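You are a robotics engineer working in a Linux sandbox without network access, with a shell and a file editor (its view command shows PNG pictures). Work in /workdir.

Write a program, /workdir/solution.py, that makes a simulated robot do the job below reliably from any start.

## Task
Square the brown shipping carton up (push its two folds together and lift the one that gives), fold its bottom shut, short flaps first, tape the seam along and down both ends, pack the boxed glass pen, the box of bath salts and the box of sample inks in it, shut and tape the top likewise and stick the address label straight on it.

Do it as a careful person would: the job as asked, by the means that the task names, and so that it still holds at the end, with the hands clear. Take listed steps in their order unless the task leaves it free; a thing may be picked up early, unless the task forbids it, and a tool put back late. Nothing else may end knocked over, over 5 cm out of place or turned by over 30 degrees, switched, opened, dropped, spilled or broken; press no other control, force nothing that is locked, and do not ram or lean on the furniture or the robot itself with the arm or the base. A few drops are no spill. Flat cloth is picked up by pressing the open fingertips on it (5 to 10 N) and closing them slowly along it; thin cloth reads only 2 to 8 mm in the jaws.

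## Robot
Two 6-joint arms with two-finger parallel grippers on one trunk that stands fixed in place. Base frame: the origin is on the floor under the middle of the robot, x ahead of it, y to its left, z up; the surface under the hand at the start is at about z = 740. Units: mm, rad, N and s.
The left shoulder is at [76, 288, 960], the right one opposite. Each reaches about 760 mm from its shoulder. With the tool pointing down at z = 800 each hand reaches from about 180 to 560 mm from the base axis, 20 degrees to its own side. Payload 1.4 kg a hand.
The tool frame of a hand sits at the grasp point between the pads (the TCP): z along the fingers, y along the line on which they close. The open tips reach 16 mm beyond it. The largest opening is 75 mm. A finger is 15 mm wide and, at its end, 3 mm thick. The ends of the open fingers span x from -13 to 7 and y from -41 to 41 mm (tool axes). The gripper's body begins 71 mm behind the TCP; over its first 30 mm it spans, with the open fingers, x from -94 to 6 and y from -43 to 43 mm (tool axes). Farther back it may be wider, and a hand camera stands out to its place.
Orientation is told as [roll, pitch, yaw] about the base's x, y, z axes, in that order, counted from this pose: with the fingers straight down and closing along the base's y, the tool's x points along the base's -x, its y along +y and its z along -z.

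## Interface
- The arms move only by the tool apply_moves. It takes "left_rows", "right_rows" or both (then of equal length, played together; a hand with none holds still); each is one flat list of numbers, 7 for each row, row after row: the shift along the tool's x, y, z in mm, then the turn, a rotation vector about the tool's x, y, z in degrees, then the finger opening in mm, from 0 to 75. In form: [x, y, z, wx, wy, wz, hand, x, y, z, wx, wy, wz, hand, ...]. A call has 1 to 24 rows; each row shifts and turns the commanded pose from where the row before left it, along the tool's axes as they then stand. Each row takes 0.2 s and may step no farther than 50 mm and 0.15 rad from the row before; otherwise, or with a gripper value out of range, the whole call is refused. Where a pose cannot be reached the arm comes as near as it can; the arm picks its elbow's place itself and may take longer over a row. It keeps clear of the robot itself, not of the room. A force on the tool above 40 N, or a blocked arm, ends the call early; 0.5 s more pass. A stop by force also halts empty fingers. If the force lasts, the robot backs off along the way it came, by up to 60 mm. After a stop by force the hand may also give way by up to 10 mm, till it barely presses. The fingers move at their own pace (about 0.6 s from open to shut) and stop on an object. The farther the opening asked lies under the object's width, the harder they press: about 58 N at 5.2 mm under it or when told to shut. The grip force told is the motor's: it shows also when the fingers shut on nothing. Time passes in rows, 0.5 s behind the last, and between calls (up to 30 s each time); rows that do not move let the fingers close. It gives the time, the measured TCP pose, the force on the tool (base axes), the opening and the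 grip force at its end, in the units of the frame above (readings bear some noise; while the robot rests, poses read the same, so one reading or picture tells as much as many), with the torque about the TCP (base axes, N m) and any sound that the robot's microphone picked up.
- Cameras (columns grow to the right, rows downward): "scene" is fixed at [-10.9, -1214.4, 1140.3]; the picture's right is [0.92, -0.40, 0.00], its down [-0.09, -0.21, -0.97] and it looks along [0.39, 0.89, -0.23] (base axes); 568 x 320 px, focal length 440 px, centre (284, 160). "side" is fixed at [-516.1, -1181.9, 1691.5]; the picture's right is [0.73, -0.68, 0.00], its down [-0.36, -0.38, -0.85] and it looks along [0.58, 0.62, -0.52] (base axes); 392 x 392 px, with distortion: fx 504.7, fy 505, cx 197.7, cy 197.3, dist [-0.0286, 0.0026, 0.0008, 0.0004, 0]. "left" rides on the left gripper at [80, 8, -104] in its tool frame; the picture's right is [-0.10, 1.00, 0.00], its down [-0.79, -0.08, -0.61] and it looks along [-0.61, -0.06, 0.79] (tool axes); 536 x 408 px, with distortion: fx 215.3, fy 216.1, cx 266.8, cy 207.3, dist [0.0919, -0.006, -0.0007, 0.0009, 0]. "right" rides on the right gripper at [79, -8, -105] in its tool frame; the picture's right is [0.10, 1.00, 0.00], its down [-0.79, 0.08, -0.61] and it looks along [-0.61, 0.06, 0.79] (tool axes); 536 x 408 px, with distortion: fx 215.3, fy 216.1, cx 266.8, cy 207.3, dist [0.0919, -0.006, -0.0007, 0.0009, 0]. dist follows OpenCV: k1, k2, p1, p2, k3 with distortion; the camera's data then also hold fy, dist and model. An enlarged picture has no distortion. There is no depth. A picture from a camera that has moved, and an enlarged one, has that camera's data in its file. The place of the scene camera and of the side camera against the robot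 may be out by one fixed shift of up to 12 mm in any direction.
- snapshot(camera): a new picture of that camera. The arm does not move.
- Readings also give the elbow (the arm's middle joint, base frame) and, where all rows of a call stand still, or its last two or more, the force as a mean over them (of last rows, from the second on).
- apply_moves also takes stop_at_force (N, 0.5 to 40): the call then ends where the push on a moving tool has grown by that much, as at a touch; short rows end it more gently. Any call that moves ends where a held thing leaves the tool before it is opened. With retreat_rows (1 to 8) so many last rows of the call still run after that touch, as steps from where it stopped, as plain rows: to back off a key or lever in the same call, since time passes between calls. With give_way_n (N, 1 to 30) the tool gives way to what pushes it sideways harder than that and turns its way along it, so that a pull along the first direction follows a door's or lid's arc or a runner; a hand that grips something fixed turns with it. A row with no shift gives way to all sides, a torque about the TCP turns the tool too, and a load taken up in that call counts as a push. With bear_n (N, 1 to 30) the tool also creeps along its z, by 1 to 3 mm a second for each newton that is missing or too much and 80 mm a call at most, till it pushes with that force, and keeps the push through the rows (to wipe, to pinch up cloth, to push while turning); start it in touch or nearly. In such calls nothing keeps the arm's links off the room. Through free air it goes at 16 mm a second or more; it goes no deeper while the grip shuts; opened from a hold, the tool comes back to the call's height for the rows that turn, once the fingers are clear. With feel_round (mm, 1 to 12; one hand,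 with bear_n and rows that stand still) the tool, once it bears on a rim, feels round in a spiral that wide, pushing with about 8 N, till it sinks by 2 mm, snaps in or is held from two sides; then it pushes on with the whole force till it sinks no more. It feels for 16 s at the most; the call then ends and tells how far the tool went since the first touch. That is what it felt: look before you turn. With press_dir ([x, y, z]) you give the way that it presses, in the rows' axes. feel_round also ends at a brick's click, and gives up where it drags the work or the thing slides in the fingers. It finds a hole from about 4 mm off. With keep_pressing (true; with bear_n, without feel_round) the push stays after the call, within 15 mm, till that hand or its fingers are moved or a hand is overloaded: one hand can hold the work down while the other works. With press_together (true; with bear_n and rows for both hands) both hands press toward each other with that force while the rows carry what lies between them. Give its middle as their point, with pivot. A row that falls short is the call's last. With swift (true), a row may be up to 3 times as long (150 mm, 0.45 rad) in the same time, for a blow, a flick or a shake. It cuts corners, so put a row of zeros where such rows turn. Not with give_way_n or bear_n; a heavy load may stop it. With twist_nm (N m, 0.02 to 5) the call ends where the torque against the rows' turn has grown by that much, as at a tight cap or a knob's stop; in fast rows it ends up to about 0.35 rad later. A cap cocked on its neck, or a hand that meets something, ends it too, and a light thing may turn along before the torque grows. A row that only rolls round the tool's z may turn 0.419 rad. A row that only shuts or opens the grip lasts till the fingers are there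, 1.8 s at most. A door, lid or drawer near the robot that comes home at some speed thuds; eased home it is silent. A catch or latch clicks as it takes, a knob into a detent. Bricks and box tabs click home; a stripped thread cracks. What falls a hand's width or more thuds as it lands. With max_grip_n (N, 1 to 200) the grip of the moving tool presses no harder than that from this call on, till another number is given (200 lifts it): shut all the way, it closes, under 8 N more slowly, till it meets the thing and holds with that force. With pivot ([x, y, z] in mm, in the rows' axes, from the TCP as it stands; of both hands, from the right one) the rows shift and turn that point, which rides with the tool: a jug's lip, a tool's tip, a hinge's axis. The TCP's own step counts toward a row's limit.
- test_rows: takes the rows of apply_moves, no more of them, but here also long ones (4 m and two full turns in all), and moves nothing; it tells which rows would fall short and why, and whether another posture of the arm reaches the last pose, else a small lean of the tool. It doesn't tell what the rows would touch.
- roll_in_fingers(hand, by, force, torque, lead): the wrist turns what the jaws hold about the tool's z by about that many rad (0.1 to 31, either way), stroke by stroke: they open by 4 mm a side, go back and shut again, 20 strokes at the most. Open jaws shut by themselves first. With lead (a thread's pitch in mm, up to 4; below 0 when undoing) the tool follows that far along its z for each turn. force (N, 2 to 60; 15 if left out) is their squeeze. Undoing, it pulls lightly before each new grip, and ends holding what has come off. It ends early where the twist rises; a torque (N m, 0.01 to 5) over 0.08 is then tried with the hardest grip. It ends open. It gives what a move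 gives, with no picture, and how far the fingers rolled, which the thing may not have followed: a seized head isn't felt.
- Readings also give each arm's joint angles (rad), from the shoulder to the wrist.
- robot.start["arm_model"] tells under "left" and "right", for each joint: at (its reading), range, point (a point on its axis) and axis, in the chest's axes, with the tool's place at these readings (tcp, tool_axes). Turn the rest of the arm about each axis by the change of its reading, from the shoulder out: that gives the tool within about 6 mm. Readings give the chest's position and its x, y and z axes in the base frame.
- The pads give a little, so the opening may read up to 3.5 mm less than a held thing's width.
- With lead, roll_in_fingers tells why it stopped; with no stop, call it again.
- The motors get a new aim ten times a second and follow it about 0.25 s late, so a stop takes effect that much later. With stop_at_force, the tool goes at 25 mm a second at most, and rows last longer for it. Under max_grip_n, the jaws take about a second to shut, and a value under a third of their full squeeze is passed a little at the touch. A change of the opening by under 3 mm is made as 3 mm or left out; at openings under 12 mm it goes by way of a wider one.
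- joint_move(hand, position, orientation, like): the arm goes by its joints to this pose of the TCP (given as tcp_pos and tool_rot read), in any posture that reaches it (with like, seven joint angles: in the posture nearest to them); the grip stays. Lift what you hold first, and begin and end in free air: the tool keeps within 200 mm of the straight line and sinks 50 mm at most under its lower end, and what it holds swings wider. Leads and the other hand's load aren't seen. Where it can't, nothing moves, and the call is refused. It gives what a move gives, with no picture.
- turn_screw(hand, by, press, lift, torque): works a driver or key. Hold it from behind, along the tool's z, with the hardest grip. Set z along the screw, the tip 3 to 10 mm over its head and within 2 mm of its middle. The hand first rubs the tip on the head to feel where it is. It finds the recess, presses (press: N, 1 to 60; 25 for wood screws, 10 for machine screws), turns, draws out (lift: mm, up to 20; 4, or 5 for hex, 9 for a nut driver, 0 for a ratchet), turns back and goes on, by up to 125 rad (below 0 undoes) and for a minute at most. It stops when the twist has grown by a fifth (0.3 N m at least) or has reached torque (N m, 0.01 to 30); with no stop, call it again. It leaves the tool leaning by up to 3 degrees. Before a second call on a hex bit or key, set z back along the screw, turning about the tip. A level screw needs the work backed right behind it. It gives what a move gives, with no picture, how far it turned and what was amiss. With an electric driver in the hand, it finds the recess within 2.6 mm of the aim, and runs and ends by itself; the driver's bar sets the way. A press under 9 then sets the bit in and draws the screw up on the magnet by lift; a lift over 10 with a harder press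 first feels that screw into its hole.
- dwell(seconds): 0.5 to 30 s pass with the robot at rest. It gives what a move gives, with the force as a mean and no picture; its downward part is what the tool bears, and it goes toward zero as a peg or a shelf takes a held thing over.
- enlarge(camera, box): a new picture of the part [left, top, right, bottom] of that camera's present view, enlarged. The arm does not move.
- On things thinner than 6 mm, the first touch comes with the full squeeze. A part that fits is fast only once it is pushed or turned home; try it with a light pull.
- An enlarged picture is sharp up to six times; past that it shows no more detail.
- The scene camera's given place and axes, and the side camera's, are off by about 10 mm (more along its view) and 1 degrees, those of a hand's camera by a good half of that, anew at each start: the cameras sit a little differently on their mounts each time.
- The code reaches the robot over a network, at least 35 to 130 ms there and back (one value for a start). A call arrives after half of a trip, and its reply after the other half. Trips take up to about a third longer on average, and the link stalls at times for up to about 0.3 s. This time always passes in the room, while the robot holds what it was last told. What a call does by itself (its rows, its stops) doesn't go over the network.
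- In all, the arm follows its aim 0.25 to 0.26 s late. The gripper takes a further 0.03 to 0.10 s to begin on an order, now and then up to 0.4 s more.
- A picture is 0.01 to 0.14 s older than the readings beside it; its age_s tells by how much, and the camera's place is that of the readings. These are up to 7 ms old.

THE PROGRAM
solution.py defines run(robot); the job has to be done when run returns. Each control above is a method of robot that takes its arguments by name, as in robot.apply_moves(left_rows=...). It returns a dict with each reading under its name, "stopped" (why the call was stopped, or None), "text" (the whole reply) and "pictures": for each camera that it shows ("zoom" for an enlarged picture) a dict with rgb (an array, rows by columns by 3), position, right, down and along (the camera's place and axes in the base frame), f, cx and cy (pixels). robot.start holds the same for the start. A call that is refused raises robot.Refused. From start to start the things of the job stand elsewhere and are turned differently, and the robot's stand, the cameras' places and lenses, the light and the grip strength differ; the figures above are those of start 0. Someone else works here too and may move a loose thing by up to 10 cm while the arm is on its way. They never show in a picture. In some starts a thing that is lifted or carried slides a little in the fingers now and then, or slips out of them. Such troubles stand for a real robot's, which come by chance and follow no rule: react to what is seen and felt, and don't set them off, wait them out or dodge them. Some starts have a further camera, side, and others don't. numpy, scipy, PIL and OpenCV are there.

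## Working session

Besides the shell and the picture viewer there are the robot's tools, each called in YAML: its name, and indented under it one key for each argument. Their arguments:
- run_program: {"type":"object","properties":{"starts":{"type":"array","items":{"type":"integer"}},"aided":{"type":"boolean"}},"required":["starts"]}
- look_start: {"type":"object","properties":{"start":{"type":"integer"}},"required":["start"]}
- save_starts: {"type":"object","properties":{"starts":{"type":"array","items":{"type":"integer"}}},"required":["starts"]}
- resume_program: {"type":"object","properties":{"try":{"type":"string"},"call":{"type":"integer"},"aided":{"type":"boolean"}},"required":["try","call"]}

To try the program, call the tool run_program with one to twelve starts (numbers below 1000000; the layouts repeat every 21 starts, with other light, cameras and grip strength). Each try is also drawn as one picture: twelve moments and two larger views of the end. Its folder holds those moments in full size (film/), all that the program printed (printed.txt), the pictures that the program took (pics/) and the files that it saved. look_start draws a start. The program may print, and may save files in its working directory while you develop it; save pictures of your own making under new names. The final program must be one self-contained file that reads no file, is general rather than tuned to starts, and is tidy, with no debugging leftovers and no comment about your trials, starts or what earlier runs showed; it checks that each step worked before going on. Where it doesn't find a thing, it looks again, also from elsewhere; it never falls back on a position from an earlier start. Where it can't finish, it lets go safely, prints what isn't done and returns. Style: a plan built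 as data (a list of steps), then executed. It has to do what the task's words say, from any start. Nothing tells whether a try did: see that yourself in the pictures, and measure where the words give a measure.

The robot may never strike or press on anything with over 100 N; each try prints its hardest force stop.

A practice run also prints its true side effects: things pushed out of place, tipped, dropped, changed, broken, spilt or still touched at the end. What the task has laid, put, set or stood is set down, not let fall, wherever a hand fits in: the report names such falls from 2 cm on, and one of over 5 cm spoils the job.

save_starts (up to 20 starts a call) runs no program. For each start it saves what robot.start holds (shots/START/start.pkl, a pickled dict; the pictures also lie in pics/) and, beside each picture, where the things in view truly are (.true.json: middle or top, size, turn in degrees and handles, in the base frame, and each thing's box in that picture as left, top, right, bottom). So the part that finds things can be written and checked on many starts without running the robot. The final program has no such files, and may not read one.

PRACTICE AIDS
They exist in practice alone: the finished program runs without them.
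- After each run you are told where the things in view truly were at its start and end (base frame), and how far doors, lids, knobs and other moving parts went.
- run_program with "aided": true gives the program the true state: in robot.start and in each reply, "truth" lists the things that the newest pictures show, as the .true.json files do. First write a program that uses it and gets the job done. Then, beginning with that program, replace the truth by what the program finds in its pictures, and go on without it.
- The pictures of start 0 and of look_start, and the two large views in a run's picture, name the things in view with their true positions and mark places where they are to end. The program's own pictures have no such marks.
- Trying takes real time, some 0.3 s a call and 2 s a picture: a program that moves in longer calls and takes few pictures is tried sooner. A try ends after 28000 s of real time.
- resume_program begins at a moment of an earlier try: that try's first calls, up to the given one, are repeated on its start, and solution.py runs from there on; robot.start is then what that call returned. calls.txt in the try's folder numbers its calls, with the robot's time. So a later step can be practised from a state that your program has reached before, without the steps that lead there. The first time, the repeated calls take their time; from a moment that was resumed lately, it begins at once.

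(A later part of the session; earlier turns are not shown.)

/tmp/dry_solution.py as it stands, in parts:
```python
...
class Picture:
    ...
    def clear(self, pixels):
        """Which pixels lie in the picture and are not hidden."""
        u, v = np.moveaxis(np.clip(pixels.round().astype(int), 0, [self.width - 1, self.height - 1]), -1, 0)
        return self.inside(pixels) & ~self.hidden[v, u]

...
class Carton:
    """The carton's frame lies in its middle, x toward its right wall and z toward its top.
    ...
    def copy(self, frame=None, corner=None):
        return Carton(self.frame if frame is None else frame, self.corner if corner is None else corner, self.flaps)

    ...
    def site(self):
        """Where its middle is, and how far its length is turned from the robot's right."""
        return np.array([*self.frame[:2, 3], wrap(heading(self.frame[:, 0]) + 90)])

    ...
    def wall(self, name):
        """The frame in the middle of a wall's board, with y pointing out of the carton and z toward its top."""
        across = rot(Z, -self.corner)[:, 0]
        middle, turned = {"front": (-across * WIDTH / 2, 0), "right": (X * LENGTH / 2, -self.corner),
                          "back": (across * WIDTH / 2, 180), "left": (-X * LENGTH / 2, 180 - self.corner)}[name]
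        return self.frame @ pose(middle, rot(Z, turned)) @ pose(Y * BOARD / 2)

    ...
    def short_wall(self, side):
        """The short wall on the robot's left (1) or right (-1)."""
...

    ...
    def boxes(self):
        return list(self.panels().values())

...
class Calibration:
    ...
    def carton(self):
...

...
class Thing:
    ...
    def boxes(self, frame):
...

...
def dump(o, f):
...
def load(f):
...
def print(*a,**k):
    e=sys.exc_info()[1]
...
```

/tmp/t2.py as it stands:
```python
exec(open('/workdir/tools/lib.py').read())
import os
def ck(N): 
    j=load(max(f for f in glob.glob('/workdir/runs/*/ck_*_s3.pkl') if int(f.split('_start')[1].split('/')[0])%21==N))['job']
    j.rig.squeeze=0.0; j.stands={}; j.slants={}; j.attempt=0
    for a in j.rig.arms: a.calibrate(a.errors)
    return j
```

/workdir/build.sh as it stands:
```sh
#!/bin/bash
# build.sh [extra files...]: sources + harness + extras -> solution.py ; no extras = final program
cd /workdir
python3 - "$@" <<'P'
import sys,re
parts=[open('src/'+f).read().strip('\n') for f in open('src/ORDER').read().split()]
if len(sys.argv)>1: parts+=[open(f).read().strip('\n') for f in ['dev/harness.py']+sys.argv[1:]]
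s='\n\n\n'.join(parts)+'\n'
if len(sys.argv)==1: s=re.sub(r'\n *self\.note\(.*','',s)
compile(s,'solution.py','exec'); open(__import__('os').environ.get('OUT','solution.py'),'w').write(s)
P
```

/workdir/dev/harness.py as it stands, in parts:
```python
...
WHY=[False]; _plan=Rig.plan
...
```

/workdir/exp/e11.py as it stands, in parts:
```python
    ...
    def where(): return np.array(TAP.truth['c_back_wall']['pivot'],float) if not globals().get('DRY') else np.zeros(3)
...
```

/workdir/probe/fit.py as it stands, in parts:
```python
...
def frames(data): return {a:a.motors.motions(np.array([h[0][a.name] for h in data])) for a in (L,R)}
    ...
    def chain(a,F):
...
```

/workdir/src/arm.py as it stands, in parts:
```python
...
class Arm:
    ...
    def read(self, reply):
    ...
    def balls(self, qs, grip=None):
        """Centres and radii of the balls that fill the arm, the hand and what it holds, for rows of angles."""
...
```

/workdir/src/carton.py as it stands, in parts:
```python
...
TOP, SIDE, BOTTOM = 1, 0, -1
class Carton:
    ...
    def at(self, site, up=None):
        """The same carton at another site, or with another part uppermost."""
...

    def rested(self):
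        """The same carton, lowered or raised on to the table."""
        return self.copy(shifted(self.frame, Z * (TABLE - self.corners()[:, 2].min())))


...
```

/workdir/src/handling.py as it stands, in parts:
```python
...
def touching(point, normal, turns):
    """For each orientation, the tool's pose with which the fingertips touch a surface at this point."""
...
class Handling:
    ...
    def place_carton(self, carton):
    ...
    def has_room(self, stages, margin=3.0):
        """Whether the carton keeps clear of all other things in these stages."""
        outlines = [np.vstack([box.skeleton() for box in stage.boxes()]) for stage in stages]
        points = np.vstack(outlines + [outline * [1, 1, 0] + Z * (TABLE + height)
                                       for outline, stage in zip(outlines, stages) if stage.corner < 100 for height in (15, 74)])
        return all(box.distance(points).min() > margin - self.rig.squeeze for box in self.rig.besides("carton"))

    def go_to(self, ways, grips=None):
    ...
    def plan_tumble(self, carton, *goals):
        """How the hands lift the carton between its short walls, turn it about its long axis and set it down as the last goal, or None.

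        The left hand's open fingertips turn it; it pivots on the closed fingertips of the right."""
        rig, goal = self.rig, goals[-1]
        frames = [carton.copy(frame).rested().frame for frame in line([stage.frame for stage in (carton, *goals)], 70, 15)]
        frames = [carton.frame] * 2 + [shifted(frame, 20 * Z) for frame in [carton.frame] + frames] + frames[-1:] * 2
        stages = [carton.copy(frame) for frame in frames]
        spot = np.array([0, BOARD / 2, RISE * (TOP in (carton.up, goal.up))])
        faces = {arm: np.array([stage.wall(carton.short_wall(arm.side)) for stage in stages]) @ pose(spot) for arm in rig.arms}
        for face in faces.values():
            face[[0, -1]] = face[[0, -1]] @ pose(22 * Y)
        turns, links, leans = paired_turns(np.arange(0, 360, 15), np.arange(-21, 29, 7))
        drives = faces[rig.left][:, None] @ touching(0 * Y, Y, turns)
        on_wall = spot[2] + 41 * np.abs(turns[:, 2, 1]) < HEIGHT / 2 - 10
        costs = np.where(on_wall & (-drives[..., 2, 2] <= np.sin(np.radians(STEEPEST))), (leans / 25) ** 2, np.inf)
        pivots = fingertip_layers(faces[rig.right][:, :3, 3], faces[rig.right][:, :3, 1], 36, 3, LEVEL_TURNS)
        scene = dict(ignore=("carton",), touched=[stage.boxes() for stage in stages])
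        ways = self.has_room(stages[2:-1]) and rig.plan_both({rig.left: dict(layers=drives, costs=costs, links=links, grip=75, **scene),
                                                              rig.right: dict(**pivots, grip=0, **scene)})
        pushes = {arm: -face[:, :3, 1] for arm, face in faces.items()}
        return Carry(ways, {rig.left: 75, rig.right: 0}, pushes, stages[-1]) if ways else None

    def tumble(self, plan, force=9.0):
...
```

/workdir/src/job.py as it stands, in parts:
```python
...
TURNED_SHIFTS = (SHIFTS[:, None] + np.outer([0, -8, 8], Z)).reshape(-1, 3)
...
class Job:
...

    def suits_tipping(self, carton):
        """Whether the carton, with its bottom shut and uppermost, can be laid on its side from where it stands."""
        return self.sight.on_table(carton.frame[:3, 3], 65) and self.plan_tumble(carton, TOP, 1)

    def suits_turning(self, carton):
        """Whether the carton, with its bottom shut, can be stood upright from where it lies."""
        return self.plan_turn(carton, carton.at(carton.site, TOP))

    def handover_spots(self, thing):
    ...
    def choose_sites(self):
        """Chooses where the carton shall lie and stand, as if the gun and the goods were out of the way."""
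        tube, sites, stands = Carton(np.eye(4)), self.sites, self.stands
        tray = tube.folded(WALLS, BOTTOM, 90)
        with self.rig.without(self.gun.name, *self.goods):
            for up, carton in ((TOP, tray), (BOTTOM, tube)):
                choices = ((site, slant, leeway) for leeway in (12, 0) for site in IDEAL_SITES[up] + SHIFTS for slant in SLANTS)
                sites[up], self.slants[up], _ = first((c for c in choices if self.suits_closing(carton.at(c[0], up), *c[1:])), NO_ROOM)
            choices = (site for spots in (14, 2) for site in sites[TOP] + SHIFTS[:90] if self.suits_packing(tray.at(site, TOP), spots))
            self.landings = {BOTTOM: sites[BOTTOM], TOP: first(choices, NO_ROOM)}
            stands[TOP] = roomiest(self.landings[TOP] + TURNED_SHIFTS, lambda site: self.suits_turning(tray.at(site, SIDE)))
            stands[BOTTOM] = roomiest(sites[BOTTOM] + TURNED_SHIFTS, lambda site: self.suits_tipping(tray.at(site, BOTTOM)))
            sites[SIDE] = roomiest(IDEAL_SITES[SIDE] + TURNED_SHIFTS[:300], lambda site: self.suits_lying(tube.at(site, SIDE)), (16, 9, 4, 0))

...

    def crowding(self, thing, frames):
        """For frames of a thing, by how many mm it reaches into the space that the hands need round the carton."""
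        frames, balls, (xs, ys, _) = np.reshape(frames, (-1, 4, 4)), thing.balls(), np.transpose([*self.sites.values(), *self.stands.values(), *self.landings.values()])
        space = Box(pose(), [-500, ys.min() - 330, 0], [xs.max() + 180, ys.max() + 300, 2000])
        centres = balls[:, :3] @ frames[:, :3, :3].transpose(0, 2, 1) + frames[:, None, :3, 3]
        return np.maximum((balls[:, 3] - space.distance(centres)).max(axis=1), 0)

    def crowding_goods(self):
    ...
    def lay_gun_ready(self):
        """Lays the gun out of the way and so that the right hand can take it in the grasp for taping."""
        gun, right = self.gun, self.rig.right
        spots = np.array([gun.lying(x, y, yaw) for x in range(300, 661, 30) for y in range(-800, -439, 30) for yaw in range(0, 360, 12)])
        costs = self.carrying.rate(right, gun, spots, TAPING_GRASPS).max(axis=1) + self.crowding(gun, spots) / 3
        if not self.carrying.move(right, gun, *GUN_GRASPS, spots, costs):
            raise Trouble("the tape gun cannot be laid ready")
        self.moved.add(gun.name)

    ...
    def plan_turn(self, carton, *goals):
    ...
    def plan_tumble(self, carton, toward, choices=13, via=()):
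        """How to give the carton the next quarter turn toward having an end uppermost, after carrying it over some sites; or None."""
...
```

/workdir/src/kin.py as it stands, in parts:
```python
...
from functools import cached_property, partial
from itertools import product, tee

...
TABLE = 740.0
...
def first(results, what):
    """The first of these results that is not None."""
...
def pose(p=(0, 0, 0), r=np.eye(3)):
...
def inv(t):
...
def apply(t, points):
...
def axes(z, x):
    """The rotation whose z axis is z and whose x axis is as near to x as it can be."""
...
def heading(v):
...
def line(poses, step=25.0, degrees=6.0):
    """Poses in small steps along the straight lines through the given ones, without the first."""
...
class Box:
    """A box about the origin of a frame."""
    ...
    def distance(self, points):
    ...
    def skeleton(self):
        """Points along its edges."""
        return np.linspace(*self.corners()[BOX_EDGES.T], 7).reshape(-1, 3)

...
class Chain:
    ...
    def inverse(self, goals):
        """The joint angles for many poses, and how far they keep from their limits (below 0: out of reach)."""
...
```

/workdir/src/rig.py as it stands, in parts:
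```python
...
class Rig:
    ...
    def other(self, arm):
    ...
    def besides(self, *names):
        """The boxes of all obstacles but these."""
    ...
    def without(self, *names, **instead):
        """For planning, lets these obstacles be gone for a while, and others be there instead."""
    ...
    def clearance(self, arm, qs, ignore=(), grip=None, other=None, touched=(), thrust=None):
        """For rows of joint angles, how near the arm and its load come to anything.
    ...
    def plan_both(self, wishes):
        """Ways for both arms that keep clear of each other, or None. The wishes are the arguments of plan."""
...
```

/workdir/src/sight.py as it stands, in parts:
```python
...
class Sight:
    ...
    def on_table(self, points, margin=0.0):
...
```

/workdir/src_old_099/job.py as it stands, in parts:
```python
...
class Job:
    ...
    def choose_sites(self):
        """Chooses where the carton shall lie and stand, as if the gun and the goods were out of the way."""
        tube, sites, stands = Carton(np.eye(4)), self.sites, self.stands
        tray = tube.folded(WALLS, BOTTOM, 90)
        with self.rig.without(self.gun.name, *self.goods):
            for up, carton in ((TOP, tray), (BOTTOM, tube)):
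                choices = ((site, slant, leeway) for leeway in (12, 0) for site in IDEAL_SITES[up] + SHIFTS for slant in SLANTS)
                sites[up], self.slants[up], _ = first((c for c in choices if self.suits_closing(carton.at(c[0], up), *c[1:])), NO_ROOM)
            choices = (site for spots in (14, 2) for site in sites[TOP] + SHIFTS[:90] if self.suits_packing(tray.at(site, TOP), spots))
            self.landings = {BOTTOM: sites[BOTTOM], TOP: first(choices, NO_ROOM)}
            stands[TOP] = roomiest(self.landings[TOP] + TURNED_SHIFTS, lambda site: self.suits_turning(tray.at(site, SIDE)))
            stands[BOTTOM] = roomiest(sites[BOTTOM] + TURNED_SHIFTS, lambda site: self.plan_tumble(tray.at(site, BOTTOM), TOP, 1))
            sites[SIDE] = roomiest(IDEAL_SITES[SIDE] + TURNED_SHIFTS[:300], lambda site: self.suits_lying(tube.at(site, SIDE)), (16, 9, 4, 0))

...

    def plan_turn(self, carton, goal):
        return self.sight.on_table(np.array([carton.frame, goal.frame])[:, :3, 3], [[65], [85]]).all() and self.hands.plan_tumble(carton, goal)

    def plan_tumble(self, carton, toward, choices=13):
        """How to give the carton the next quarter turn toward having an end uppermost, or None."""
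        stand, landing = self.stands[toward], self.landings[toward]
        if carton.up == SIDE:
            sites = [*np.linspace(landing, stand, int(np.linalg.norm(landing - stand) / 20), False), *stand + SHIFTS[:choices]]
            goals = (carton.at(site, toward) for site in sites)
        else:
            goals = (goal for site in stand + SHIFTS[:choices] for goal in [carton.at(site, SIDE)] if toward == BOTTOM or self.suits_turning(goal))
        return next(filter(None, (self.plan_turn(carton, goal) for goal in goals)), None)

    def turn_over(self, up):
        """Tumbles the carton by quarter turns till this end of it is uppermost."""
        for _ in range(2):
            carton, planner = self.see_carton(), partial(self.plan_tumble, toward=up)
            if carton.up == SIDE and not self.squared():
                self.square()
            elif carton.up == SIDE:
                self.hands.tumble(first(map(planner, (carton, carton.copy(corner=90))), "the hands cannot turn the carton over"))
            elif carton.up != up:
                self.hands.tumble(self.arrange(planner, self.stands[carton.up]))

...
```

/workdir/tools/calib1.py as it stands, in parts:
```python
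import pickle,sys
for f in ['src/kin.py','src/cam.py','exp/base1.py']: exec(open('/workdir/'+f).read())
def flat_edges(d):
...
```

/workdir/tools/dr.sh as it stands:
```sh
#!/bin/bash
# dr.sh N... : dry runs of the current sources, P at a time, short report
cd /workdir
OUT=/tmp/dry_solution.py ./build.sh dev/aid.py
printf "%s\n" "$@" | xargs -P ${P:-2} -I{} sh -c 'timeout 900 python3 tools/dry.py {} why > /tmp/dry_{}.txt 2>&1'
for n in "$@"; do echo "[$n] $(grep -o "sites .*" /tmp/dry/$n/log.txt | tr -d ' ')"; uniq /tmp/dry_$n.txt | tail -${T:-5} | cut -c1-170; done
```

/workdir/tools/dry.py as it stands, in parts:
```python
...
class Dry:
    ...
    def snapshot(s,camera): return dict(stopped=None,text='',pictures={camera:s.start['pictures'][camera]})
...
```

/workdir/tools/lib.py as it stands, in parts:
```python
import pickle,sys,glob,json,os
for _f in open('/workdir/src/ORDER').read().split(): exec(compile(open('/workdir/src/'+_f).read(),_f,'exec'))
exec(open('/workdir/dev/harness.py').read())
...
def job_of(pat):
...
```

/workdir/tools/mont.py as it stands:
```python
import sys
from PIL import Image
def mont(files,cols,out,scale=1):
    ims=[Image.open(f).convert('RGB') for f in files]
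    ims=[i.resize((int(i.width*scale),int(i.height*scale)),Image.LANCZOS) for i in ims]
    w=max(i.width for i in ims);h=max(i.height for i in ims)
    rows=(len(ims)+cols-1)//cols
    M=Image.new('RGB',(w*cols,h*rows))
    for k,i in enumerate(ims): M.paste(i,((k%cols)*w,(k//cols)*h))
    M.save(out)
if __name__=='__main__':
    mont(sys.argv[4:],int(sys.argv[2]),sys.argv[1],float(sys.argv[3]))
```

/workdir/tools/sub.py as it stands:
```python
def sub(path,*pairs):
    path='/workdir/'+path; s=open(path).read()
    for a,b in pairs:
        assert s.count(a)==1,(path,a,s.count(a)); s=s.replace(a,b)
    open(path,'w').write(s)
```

```bash
cd /workdir && cat > /tmp/t.py <<'EOF'
exec(open('/workdir/tools/lib.py').read())
job=job_of('089_start59/ck_*_s9.pkl'); rig=job.rig; c=Carton(np.eye(4),90).at(job.sites[SIDE],SIDE); L,R=rig.arms
_pl=Rig.plan; calls=[]
def pl(self,arm,**k):
    w=_pl(self,arm,**k); calls.append((arm.name,w is not None,k)); return w
Rig.plan=pl
for goal in (job.landings[BOTTOM],job.stands[BOTTOM]):
    calls.clear(); print(goal,bool(job.hands.plan_tumble(c,c.at(goal,BOTTOM))),[(a,b,'others' in k) for a,b,k in calls])
    for a,b,k in calls:
        if not b:
            arm=getattr(rig,a); layers=np.array(k['layers']); F=[]
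            for n,l in enumerate(layers):
                qs,sl=arm.chain.inverse(l); f=rig.clearance(arm,qs,ignore=k['ignore'],grip=k['grip'],touched=k['touched'][n],other=k['others'][n] if 'others' in k else None); F.append(np.where((sl>0)&np.isfinite(np.broadcast_to(k['costs'],layers.shape[:2])[n]),f,-99))
            F=np.array(F); j=F.min(0).argmax(); print(a,F[:,j].round(),layers[0,j,:3,2].round(2))
            n=F[:,j].argmin(); q=arm.chain.inverse(layers[n,j])[0]; c_,r_=arm.balls(q,0)
            print({name:round(min((b.distance(c_)-r_).min() for b in bs)) for name,bs in rig.obstacles.items()},'trunk',(TRUNK[0].distance(c_[:,4:])-r_[4:]).min().round(),'touched',min((b.distance(c_[:,:-8])-r_[:-8]).min() for b in k['touched'][n]).round(), 'h',(c_[0,:15,2]-r_[:15]-TABLE).min().round())
print(job.hands.carton.site, L.grip,R.grip,L.thickness,R.thickness)
EOF
python3 /tmp/t.py; cp -r src /tmp/src_new; sed 's#/workdir/src/#/workdir/src_old_099/#g' tools/lib.py > /tmp/lib_old.py; sed 's#/workdir/tools/lib.py#/tmp/lib_old.py#' /tmp/t.py > /tmp/t2.py; python3 /tmp/t2.py
```

```text
[ 430 -170    3] False []
[ 400. -170.   11.] False [('left', True, False), ('right', False, True), ('right', False, False)]
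right [-11.  -9.  11.  22.  21.  21.  20.  20.  19.  19.  19.   7.] [ 0.3  0.9 -0.2]
{'room': 364, 'label': 286, 'carton': 11, 'inks': 620, 'pen': 514, 'bath salts': 581, 'tape gun': 14} trunk 71.0 touched 36.0 h -5.0
right [-11.  -9.  11.  22.  21.  21.  20.  20.  19.  19.  19.   7.] [ 0.3  0.9 -0.2]
{'room': 364, 'label': 286, 'carton': 11, 'inks': 620, 'pen': 514, 'bath salts': 581, 'tape gun': 14} trunk 71.0 touched 36.0 h -5.0
[ 362.6 -208.7    4.9] 0.0 32.0 0.0 0.0
[ 430 -170    3] False []
[ 400. -170.   11.] False [('left', True, False), ('right', False, True), ('right', False, False)]
right [-11.  -9.  11.  22.  21.  21.  20.  20.  19.  19.  19.   7.] [ 0.3  0.9 -0.2]
{'room': 364, 'label': 286, 'carton': 11, 'inks': 620, 'pen': 514, 'bath salts': 581, 'tape gun': 14} trunk 71.0 touched 36.0 h -5.0
right [-11.  -9.  11.  22.  21.  21.  20.  20.  19.  19.  19.   7.] [ 0.3  0.9 -0.2]
{'room': 364, 'label': 286, 'carton': 11, 'inks': 620, 'pen': 514, 'bath salts': 581, 'tape gun': 14} trunk 71.0 touched 36.0 h -5.0
[ 362.6 -208.7    4.9] 0.0 32.0 0.0 0.0
```

```bash
cd /workdir && cat > /tmp/t.py <<'EOF'
exec(open('/workdir/tools/lib.py').read())
job=job_of(sys.argv[1]+'/ck_*_s9.pkl'); rig=job.rig; L,R=rig.arms; c=job.hands.carton.copy(corner=90)
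print(c.site,job.sites[SIDE],job.gun.frame[:2,3],heading(job.gun.frame[:,0]))
face=c.wall(c.short_wall(-1))@pose([0,BOARD/2,0])
for off in (22,0):
  print('off',off)
  for pitch in (8,13):
    for swing in range(-44,17,4):
        turns=np.array([axes(rot(Z, swing) @ rot(X, -pitch) @ Y, Z) @ rot(Z, roll) for roll in range(0,360,20)])
        T=touching(face[:3,3]+off*face[:3,1],face[:3,1],turns); q,sl=R.chain.inverse(T); lean=np.degrees(np.arccos(-face[:3,1]@turns[0][:,2]))
        if sl.max()<0 or lean>44: continue
        f=np.where(sl>0,rig.clearance(R,q,ignore=('carton','arm'),grip=0,touched=c.boxes()),-99); k=f.argmax(); c_,r_=R.balls(q[k],0); h=c_[0,:15,2]-r_[:15]-TABLE
        print(pitch,swing,'lean',round(lean),'free',round(f[k]),'slack',round(sl[k],2),'h',round(h.min()),h.argmin(),c_[0,h.argmin()].round(),'gun',round(min((b.distance(c_)-r_).min() for b in rig.obstacles['tape gun'])),'trunk',round((TRUNK[0].distance(c_[:,4:])-r_[4:]).min()))
EOF
python3 /tmp/t.py 089_start59
```

```text
[ 362.6 -208.7    4.9] [ 350. -200.    3.] [ 356.9 -618.1] 40.396323754478296
off 22
8 -36 lean 42 free 8 slack 0.09 h 65 13 [ 330. -542.  845.] gun 8 trunk 68
8 -32 lean 38 free 1 slack 0.06 h 7 13 [ 263. -504.  787.] gun 32 trunk 57
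8 -28 lean 34 free -2 slack 0.15 h 4 13 [ 269. -509.  784.] gun 31 trunk 70
8 -24 lean 30 free -4 slack 0.04 h 2 13 [ 276. -514.  782.] gun 24 trunk 77
13 -36 lean 43 free 23 slack 0.16 h 94 13 [ 340. -541.  874.] gun 35 trunk 66
13 -32 lean 39 free 23 slack 0.18 h 83 13 [ 347. -542.  863.] gun 23 trunk 73
13 -28 lean 35 free 16 slack 0.22 h 76 13 [ 355. -542.  856.] gun 16 trunk 81
13 -24 lean 31 free 18 slack 0.05 h 24 13 [ 285. -519.  804.] gun 24 trunk 78
13 -20 lean 28 free 15 slack 0.1 h 21 13 [ 293. -524.  801.] gun 15 trunk 82
13 -16 lean 24 free 6 slack 0.01 h 20 13 [ 302. -528.  800.] gun 6 trunk 87
off 0
8 -36 lean 42 free 11 slack 0.06 h 79 13 [ 336. -522.  859.] gun 25 trunk 65
8 -32 lean 38 free 10 slack 0.09 h 63 13 [ 340. -522.  843.] gun 10 trunk 71
8 -28 lean 34 free 1 slack 0.13 h 54 13 [ 346. -520.  834.] gun 1 trunk 77
8 -24 lean 30 free -3 slack 0.15 h 3 13 [ 277. -493.  783.] gun 40 trunk 68
8 -20 lean 26 free -4 slack 0.05 h 2 13 [ 285. -498.  782.] gun 29 trunk 80
13 -36 lean 43 free 23 slack 0.15 h 92 13 [ 348. -528.  872.] gun 34 trunk 51
13 -32 lean 39 free 22 slack 0.16 h 92 13 [ 351. -521.  872.] gun 35 trunk 69
13 -28 lean 35 free 23 slack 0.19 h 82 13 [ 358. -521.  862.] gun 24 trunk 76
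13 -24 lean 31 free 16 slack 0.21 h 75 13 [ 366. -520.  855.] gun 16 trunk 83
13 -20 lean 28 free 17 slack 0.07 h 23 13 [ 294. -503.  803.] gun 31 trunk 80
13 -16 lean 24 free 15 slack 0.11 h 21 13 [ 303. -507.  801.] gun 22 trunk 85
13 -12 lean 21 free 13 slack 0.02 h 20 13 [ 312. -511.  800.] gun 13 trunk 90
```

```bash
cd /workdir && cat > solution.py <<'EOF'
import pickle
def run(robot):
    out=[robot.start]
    for c in ("scene","side","left","right"):
        try: out.append(robot.snapshot(camera=c))
        except robot.Refused as e: print(e)
    for c in ("scene","side"):
        try:
            import numpy as np
            p=[o for o in out[1:] if c in o['pictures']][0]['pictures'][c]; d=np.array([370,-190,850.])-p['position']
            u=p['cx']+p['f']*(d@p['right'])/(d@p['along']); v=p['cy']+p['f']*(d@p['down'])/(d@p['along'])
            out.append(robot.enlarge(camera=c,box=[int(u-110),int(v-80),int(u+110),int(v+80)]))
        except Exception as e: print(c,e)
    pickle.dump(out,open('state.pkl','wb'))
EOF
ls runs/096_start80/calls.txt
```

```text
runs/096_start80/calls.txt
```

resume_program:
  try: "096_start80"
  call: 222
  aided: true

```text
start 80: the program ran to its end; ended at 460 s after 6 calls; force stops 0; side effects: po carton right is still touched; po carton left is still touched; picture: runs/100_start80/film.png
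truly, at the start (base frame, mm): brown shipping carton middle [412.0, -225.0, 742.0], turned -85.0 degrees; boxed glass pen middle [305.0, 75.0, 756.0], turned -91.0 degrees; brown shipping carton inside top [362.0, -229.0, 818.0], turned -85.0 degrees; box of bath salts middle [408.0, 25.0, 760.0], turned -70.0 degrees; box of sample inks middle [555.0, 118.0, 762.0], turned -104.0 degrees; address label middle [586.0, -68.0, 815.0], turned -67.0 degrees; brown shipping carton front bottom flap middle [318.0, -233.0, 742.0], turned to 0.0 degrees (shut 90.0, open 0.0); brown shipping carton left bottom flap middle [319.0, -193.0, 748.0], turned to 0.0 degrees (shut 90.0, open 0.0); brown shipping carton back bottom flap middle [331.0, -383.0, 751.0], turned to 0.0 degrees (shut 90.0, open 0.0); brown shipping carton left wall middle [408.0, -185.0, 748.0], turned to 2.0 degrees (shut 90.0, open 0.0); brown shipping carton back wall middle [425.0, -374.0, 751.0], turned to 178.0 degrees (shut 90.0, open 0.0); brown shipping carton front top flap middle [505.0, -217.0, 742.0], turned to 0.0 degrees (shut 90.0, open 0.0); brown shipping carton left top flap middle [498.0, -177.0, 748.0], turned to 0.0 degrees (shut 90.0, open 0.0); brown shipping carton back top flap middle [518.0, -366.0, 751.0], turned to 0.0 degrees (shut 90.0, open 0.0); label feeder middle [610.0, -58.0, 777.0], turned -67.0 degrees; red tape gun middle [496.0, -623.0, 769.0], turned 29.0 degrees
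truly, at the end (base frame, mm): brown shipping carton middle [342.0, -191.0, 870.0], turned -89.0 degrees; boxed glass pen middle [301.0, 267.0, 756.0], turned -91.0 degrees; brown shipping carton inside top [377.0, -196.0, 954.0], turned -89.0 degrees; box of bath salts middle [391.0, 295.0, 760.0], turned 90.0 degrees; box of sample inks middle [508.0, 253.0, 762.0], turned -92.0 degrees; address label middle [586.0, -68.0, 815.0], turned -67.0 degrees; brown shipping carton left wall middle [402.0, -72.0, 922.0], turned to 93.0 degrees (shut 90.0, open 0.0); brown shipping carton right wall middle [408.0, -305.0, 905.0], turned to 93.0 degrees (shut 90.0, open 0.0); brown shipping carton right bottom flap middle [357.0, -312.0, 979.0], turned to 0.0 degrees (shut 90.0, open 0.0); brown shipping carton left top flap middle [453.0, -66.0, 848.0], turned to -0.0 degrees (shut 90.0, open 0.0); brown shipping carton left bottom flap middle [351.0, -79.0, 996.0], turned to -0.0 degrees (shut 90.0, open 0.0); brown shipping carton right top flap middle [459.0, -299.0, 831.0], turned to 0.0 degrees (shut 90.0, open 0.0); brown shipping carton back wall middle [468.0, -186.0, 957.0], turned to 87.0 degrees (shut 90.0, open 0.0); brown shipping carton front bottom flap middle [289.0, -198.0, 947.0], turned to 0.0 degrees (shut 90.0, open 0.0); brown shipping carton back bottom flap middle [415.0, -193.0, 1034.0], turned to 0.0 degrees (shut 90.0, open 0.0); brown shipping carton back top flap middle [521.0, -179.0, 880.0], turned to 0.0 degrees (shut 90.0, open 0.0)
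truly, parts that move: brown shipping carton front bottom flap turns from 90 (shut) to 0 (open) degrees: 0 at the start, 0 to 0 on the way, 0 at the end; brown shipping carton left bottom flap turns from 90 (shut) to 0 (open) degrees: 0 at the start, 0 to 0 on the way, -0 at the end; brown shipping carton back bottom flap turns from 90 (shut) to 0 (open) degrees: 0 at the start, 0 to 0 on the way, 0 at the end; brown shipping carton left wall turns from 90 (shut) to 0 (open) degrees: 2 at the start, 2 to 135 on the way, 93 at the end; brown shipping carton back wall turns from 90 (shut) to 0 (open) degrees: 178 at the start, 45 to 178 on the way, 87 at the end; brown shipping carton front top flap turns from 90 (shut) to 0 (open) degrees: 0 at the start, 0 to 0.1 on the way, 0.1 at the end; brown shipping carton left top flap turns from 90 (shut) to 0 (open) degrees: 0 at the start, 0 to 0 on the way, -0 at the end; brown shipping carton back top flap turns from 90 (shut) to 0 (open) degrees: 0 at the start, 0 to 0 on the way, 0 at the end
```

```bash
cd /workdir; ls runs/100_start80/pics | grep png; P=runs/100_start80/pics; python3 tools/mont.py /tmp/m.png 3 0.9 $(ls $P/*.png | tail -6); python3 -c "
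import pickle
o=pickle.load(open('runs/100_start80/state.pkl','rb')); print(o[0]['text'][:1200])"
```

```text
259_scene.png
260_side.png
261_left.png
262_right.png
263_zoom.png
264_zoom.png
time: 459.3
left_tcp_pos: [389.8, -44.7, 921.2]
left_tool_rot: [-1.312, -1.329, -0.243]
left_contact_force: [-5.3, 8.3, 0.7]
left_torque: [-0.1, -0.1, 0.04]
left_grip_width: 75.0
left_grasp_force: 0.0
left_joint angles: [0.49, 0.552, 0.0, 2.182, -1.035, 0.503, 0.122]
left_elbow: [199.9, 225.0, 1185.0]
right_tcp_pos: [412.3, -313.6, 910.7]
right_tool_rot: [1.172, -0.852, -0.072]
right_contact_force: [-1.1, -5.8, -1.7]
right_torque: [-0.16, 0.0, -0.03]
right_grip_width: 0.0
right_grasp_force: 44.9
right_joint angles: [-0.475, 0.586, 0.0, 1.737, 1.159, 0.276, -1.244]
right_elbow: [207.8, -376.0, 1179.9]
left joints allow a turn about the tool's z of: [2.094, -1.92]
right joints allow a turn about the tool's z of: [3.491, -0.873]
chest position: [-0.1, 0.1, 959.9]
chest axes: [[1.0, 0.0, 0.0], [0.0, 1.0, 0.0], [0.0, 0.0, 1.0]]
```

View /tmp/m.png

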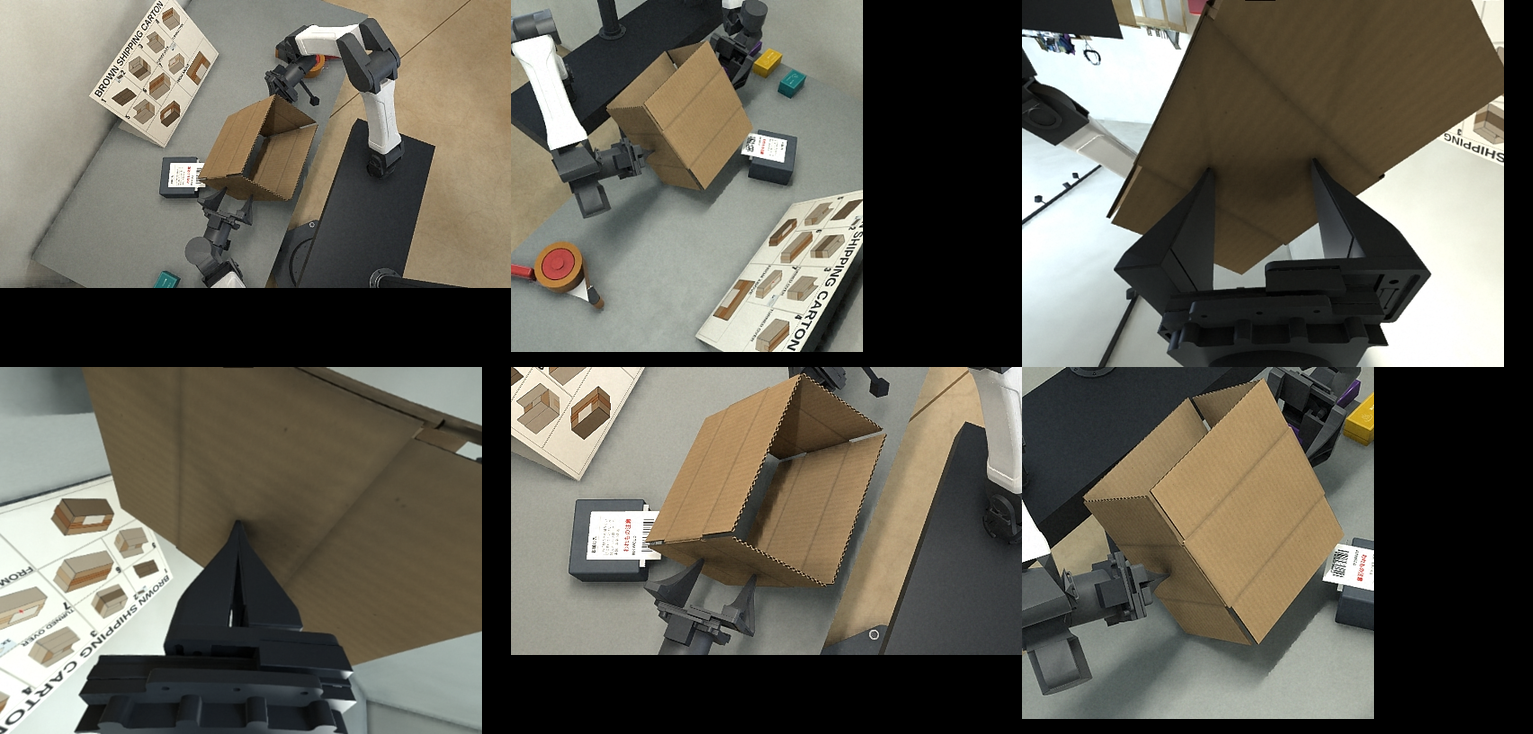

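```bash
cd /workdir && cp src_old_099/job.py src/job.py && cp src_old_099/handling.py src/handling.py && grep -n "skeleton" src/*.py && cat > /tmp/ed.py <<'EOF'
exec(open('/workdir/tools/sub.py').read())
sub('src/carton.py',
('''    def rested(self):
''','''    def hull(self):
        """The smallest box around it."""
        corners = apply(inv(self.frame), self.corners())
        return Box(self.frame, corners.min(axis=0), corners.max(axis=0))

    def rested(self):
'''))
sub('src/kin.py',('BOX_EDGES.T], 7)','BOX_EDGES.T], 13)'))
sub('src/handling.py',
('''        outlines = [np.vstack([box.skeleton() for box in stage.boxes()]) for stage in stages]
        points = np.vstack(outlines + [outline * [1, 1, 0] + Z * (TABLE + height)
                                       for outline, stage in zip(outlines, stages) if stage.corner < 100 for height in (15, 74)])
        return all(box.distance(points).min() > margin - self.rig.squeeze for box in self.rig.besides("carton"))
''','''        def apart(boxes, others):
            points = np.vstack([other.skeleton() for other in others])
            return all(box.distance(points).min() > max(margin - self.rig.squeeze, 1) for box in boxes)

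        ours = [box for stage in stages for box in ([stage.hull()] if stage.corner < 100 else stage.boxes())]
        return apart(ours, self.rig.besides("carton")) and apart(self.rig.besides("carton"), ours)
'''),
('''        stages = [carton.copy(frame) for frame in frames]
        spot =''','''        stages = [carton.copy(frame) for frame in frames]
        if not self.has_room([carton.copy(frame) for frame in line(frames[3:], 25, 7.6)], 12):
            return None
        spot ='''),
('''        ways = self.has_room(stages[2:-1]) and rig.plan_both({rig.left: dict(layers=drives, costs=costs, links=links, grip=75, **scene),
                                                              rig.right: dict(**pivots, grip=0, **scene)})
''','''        ways = rig.plan_both({rig.left: dict(layers=drives, costs=costs, links=links, grip=75, **scene), rig.right: dict(**pivots, grip=0, **scene)})
'''))
sub('src/job.py',
('''    def plan_turn(self, carton, goal):
        return self.sight.on_table(np.array([carton.frame, goal.frame])[:, :3, 3], [[65], [85]]).all() and self.hands.plan_tumble(carton, goal)
''','''    def plan_turn(self, carton, goals):
        """How to tumble the carton so that it lands as the first of these goals that it can, or None."""
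        return next(filter(None, (self.hands.plan_tumble(carton, goal) for goal in goals if self.sight.on_table(goal.frame[:3, 3], 85))), None)
'''),
('''        return self.plan_turn(carton, carton.at(carton.site, TOP))
''','''        return self.plan_turn(carton, [carton.at(carton.site, TOP)])
'''),
('''        return next(filter(None, (self.plan_turn(carton, goal) for goal in goals)), None)
''','''        return self.plan_turn(carton, goals)
'''),
('''                self.hands.tumble(first(map(planner, (carton, carton.copy(corner=90))), "the hands cannot turn the carton over"))
''','''                shapes = carton, carton.copy(corner=90)
                on_the_spot = (self.plan_turn(shape, (shape.at(site, up) for site in carton.site + TURNED_SHIFTS[:90])) for shape in shapes)
                self.hands.tumble(first(chain(map(planner, shapes), on_the_spot), "the hands cannot turn the carton over"))
'''),
('''lambda site: self.plan_tumble(tray.at(site, BOTTOM), TOP, 1))
''','''lambda site: self.suits_tipping(tray.at(site, BOTTOM)))
'''),
('''    def suits_turning(self, carton):
''','''    def suits_tipping(self, carton):
        """Whether the carton, with its bottom shut and uppermost, can be laid on its side from where it stands."""
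        return self.sight.on_table(carton.frame[:3, 3], 65) and self.plan_tumble(carton, TOP, 1)

    def suits_turning(self, carton):
'''),
('''    def crowding(self, thing, frames):
        """For frames of a thing, by how many mm it reaches into the space that the hands need round the carton."""
''','''    def crowding(self, thing, frames, spare=0):
        """For frames of a thing, by how many mm it reaches into the space that the hands need round the carton, with some to spare."""
'''),
('''        return np.maximum((balls[:, 3] - space.distance(centres)).max(axis=1), 0)
''','''        return np.maximum((balls[:, 3] + spare - space.distance(centres)).max(axis=1), 0)
'''),
('''.max(axis=1) + self.crowding(gun, spots) / 3
''','''.max(axis=1) + self.crowding(gun, spots) / 3 + self.crowding(gun, spots, 80) / 20
'''))
sub('src/kin.py',('from itertools import product, tee','from itertools import chain, product, tee'))
EOF
python3 /tmp/ed.py; grep -n "\bchain\b" src/*.py | grep -v "\.chain" | head; cat > /tmp/t.py <<'EOF'
exec(open('/workdir/tools/lib.py').read())
def plan(job,c):
    for k,s in enumerate((c,c.copy(corner=90))):
        if job.plan_tumble(s,BOTTOM): return k
    p=job.plan_turn(c,(c.at(site,BOTTOM) for site in c.site+TURNED_SHIFTS[:90]))
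    return tuple((p.end.site-c.site).round().astype(int).tolist()) if p else '-'
run=sys.argv[1]
job=job_of(run+'/ck_*_s9.pkl'); rig=job.rig; hands=job.hands
if '59' in run:
  for n in ('232','283','305'):
    c=pickle.load(open(f'/tmp/c_{n}.pkl','rb')); hands.place_carton(c); t0=time.time(); print(n,plan(job,c),round(time.time()-t0))
print(run,job.sites[SIDE])
for dx in (-30,-15,0,15,30):
    print(dx,[plan(job,Carton(np.eye(4),92.5).at(job.sites[SIDE]+[dx,dy,dw],SIDE)) for dy,dw in ((-30,0),(0,-8),(0,0),(0,8),(30,0))],flush=True)
EOF
(timeout 500 python3 /tmp/t.py 089_start59 > /tmp/a.txt 2>&1 & timeout 500 python3 /tmp/t.py 089_start57 > /tmp/b.txt 2>&1; wait; cat /tmp/a.txt /tmp/b.txt)
```

```text
src/handling.py:143:        outlines = [np.vstack([box.skeleton() for box in stage.boxes()]) for stage in stages]
src/kin.py:168:    def skeleton(self):
src/job.py:308:                self.hands.tumble(first(chain(map(planner, shapes), on_the_spot), "the hands cannot turn the carton over"))
src/kin.py:5:from itertools import chain, product, tee
232 - 7
283 - 7
305 (30, 15, 0) 4
089_start59 [ 350. -200.    3.]
-30 [(15, 15, -8), (15, 0, 0), (15, 0, -8), '-', (15, 0, -8)]
-15 [(15, 0, 0), (0, 0, 0), (0, 0, -8), '-', 1]
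0 [(0, 0, 0), (0, 0, 0), (0, 0, 0), '-', 1]
15 [(15, 15, 0), (0, 0, 0), (0, 0, 0), '-', 0]
30 [(0, 15, 0), (0, 0, 0), (0, 0, 0), '-', 0]
089_start57 [ 320. -215.    3.]
-30 ['-', '-', '-', '-', 0]
-15 [0, '-', 0, '-', 0]
0 [0, 0, 0, '-', 0]
15 [0, 0, 0, 0, 0]
30 [0, 0, 0, 0, 0]
```

```bash
cd /workdir; cat > /tmp/t.py <<'EOF'
exec(open('/workdir/tools/lib.py').read())
job=job_of('089_start59/ck_*_s9.pkl'); rig=job.rig; hands=job.hands; WHY[0]='print'
for n in ('232','283'):
  c=pickle.load(open(f'/tmp/c_{n}.pkl','rb')); hands.place_carton(c)
  for gone in ((),('tape gun',)):
    for s in (c,c.copy(corner=90)):
      with rig.without(*gone):
        print(n,gone,s.site.round(),round(s.corner),bool(hands.plan_tumble(s,s.at(s.site,BOTTOM))))
EOF
python3 /tmp/t.py
```

```text
  no plan left 11 layers: no chain
232 () [ 369. -207.    3.] 95 False
232 () [ 369. -207.    3.] 90 True
  no plan left 11 layers: no chain
232 ('tape gun',) [ 369. -207.    3.] 95 False
232 ('tape gun',) [ 369. -207.    3.] 90 True
  no plan left 11 layers: no chain
283 () [ 386. -170.   14.] 93 False
  no plan left 11 layers: no chain
283 () [ 386. -170.   14.] 90 False
  no plan left 11 layers: no chain
283 ('tape gun',) [ 386. -170.   14.] 93 False
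  no plan left 11 layers: no chain
283 ('tape gun',) [ 386. -170.   14.] 90 False
```

```bash
cd /workdir && time T=6 timeout 570 tools/dr.sh 15 19 2 17
```

```text
[15] sites{1:[420,-180,3],-1:[430,-185,3],0:[350.0,-245.0,3.0]}{1:33,-1:40}{1:[315.0,-270.0,-5.0],-1:[430.0,-185.0,-5.0]}[420-1803]
Done.
15 dry: robot s 1212 cpu s 168
[19] sites{1:[420,-180,3],-1:[430,-185,3],0:[320.0,-230.0,3.0]}{1:40,-1:40}{1:[330.0,-285.0,-5.0],-1:[325.0,-215.0,-5.0]}[420-1803]
Done.
19 dry: robot s 1162 cpu s 464
[2] sites{1:[435,-165,3],-1:[430,-170,3],0:[335.0,-230.0,3.0]}{1:33,-1:40}{1:[345.0,-225.0,3.0],-1:[430.0,-170.0,3.0]}[435-1653]
Done.
2 dry: robot s 1148 cpu s 163
[17] sites{1:[435,-165,3],-1:[430,-170,3],0:[365.0,-185.0,3.0]}{1:40,-1:40}{1:[360.0,-165.0,-5.0],-1:[400.0,-170.0,11.0]}[435-1653]
Done.
17 dry: robot s 1158 cpu s 177
real	8m30.383s
user	16m2.442s
sys	0m3.737s
```

```bash
cd /workdir && for n in 15 19 2 17; do grep "end " /tmp/dry/$n/log.txt | sed 's/.*cpu//' | tr '\n' ' '; echo; done; grep -c "no plan" /tmp/dry/19/log.txt; grep "no plan" /tmp/dry/19/log.txt | sed 's/^[0-9]* [0-9]*s//; s/-\?[0-9]\+\[/[/g' | cut -c1-90 | sort | uniq -c | sort -rn | head; grep -h "put\|take" /tmp/dry/{15,19,2,17}/log.txt | grep -A1 "take right tape" | grep put | awk '{print $4,$5,$6,$7}' | tr '\n' ';'
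```

```text
98 4 2 2 1 1 3 6 7 4 6 8 5 3 2 8 4 4 0 0 0 
386 2 2 2 1 1 3 2 7 5 9 15 5 3 3 7 3 4 0 0 0 
87 2 2 2 1 1 5 7 7 5 7 6 7 3 3 8 4 5 0 0 0 
47 3 1 2 1 1 12 7 7 5 4 3 4 3 2 7 3 62 0 0 0 
2287
    352    no plan right 11 layers: no chain
    174    no plan right 12 layers: 11:-2body
     91    no plan left 11 layers: no chain
     80    no plan right 12 layers: no chain
     66    no plan left 23 layers: 1:['label'] 2:['label'] 3:['label'] 4:['label'] 5:['label'] 6:[
     52    no plan left 12 layers: no chain
     41    no plan left 23 layers: 0:['label'] 1:['label'] 2:['label'] 3:['label'] 4:['label'] 5:[
     26    no plan left 11 layers: 0:['label'] 1:['label']
     24    no plan left 11 layers: 0:['label']
     20    no plan left 11 layers: 0:['label'] 1:['label'] 2:['label'] 3:['label'] 4:['label'] 5:[
[ 300. -740.] 12;[ 300. -740.] 12;[ 300. -740.] 12;[ 471.7 -670. ];[ 300. -740.] 12;[ 300. -740.] 12;[ 300. -740.] 12;[ 386.8 -636.9] 11;[ 300. -710.] 12;[ 300. -710.] 12;[ 300. -710.] 12;[ 418.2 -598.5] 1;[ 330. -680.] 24;[ 330. -680.] 24;[ 330. -680.] 24;[ 497.5 -621.5] 31;
```

```bash
cd /workdir && time T=6 timeout 570 tools/dr.sh 0 5 7 10
```

```text
[0] sites{1:[405,-165,3],-1:[400,-170,3],0:[365.0,-200.0,3.0]}{1:33,-1:40}{1:[330.0,-195.0,-5.0],-1:[400.0,-170.0,3.0]}[405-1653]
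Done.
0 dry: robot s 1088 cpu s 115
[5] sites{1:[450,-165,3],-1:[430,-170,3],0:[410.0,-200.0,3.0]}{1:40,-1:40}{1:[420.0,-165.0,11.0],-1:[430.0,-170.0,3.0]}[450-1653]
Done.
5 dry: robot s 1152 cpu s 83
[7] sites{1:[450,-165,3],-1:[430,-170,3],0:[395.0,-200.0,3.0]}{1:40,-1:40}{1:[405.0,-195.0,11.0],-1:[430.0,-170.0,3.0]}[450-1653]
Done.
7 dry: robot s 1099 cpu s 80
[10] sites{1:[450,-165,3],-1:[430,-170,3],0:[365.0,-215.0,3.0]}{1:40,-1:40}{1:[390.0,-210.0,3.0],-1:[430.0,-170.0,3.0]}[450-1653]
Done.
10 dry: robot s 1158 cpu s 131
real	4m7.139s
user	6m44.561s
sys	0m3.619s
```

```bash
cd /workdir && ./build.sh dev/aid.py && df -h /workdir | tail -1
```

```text
/dev/vda        252G   14G   68G  17% /
```

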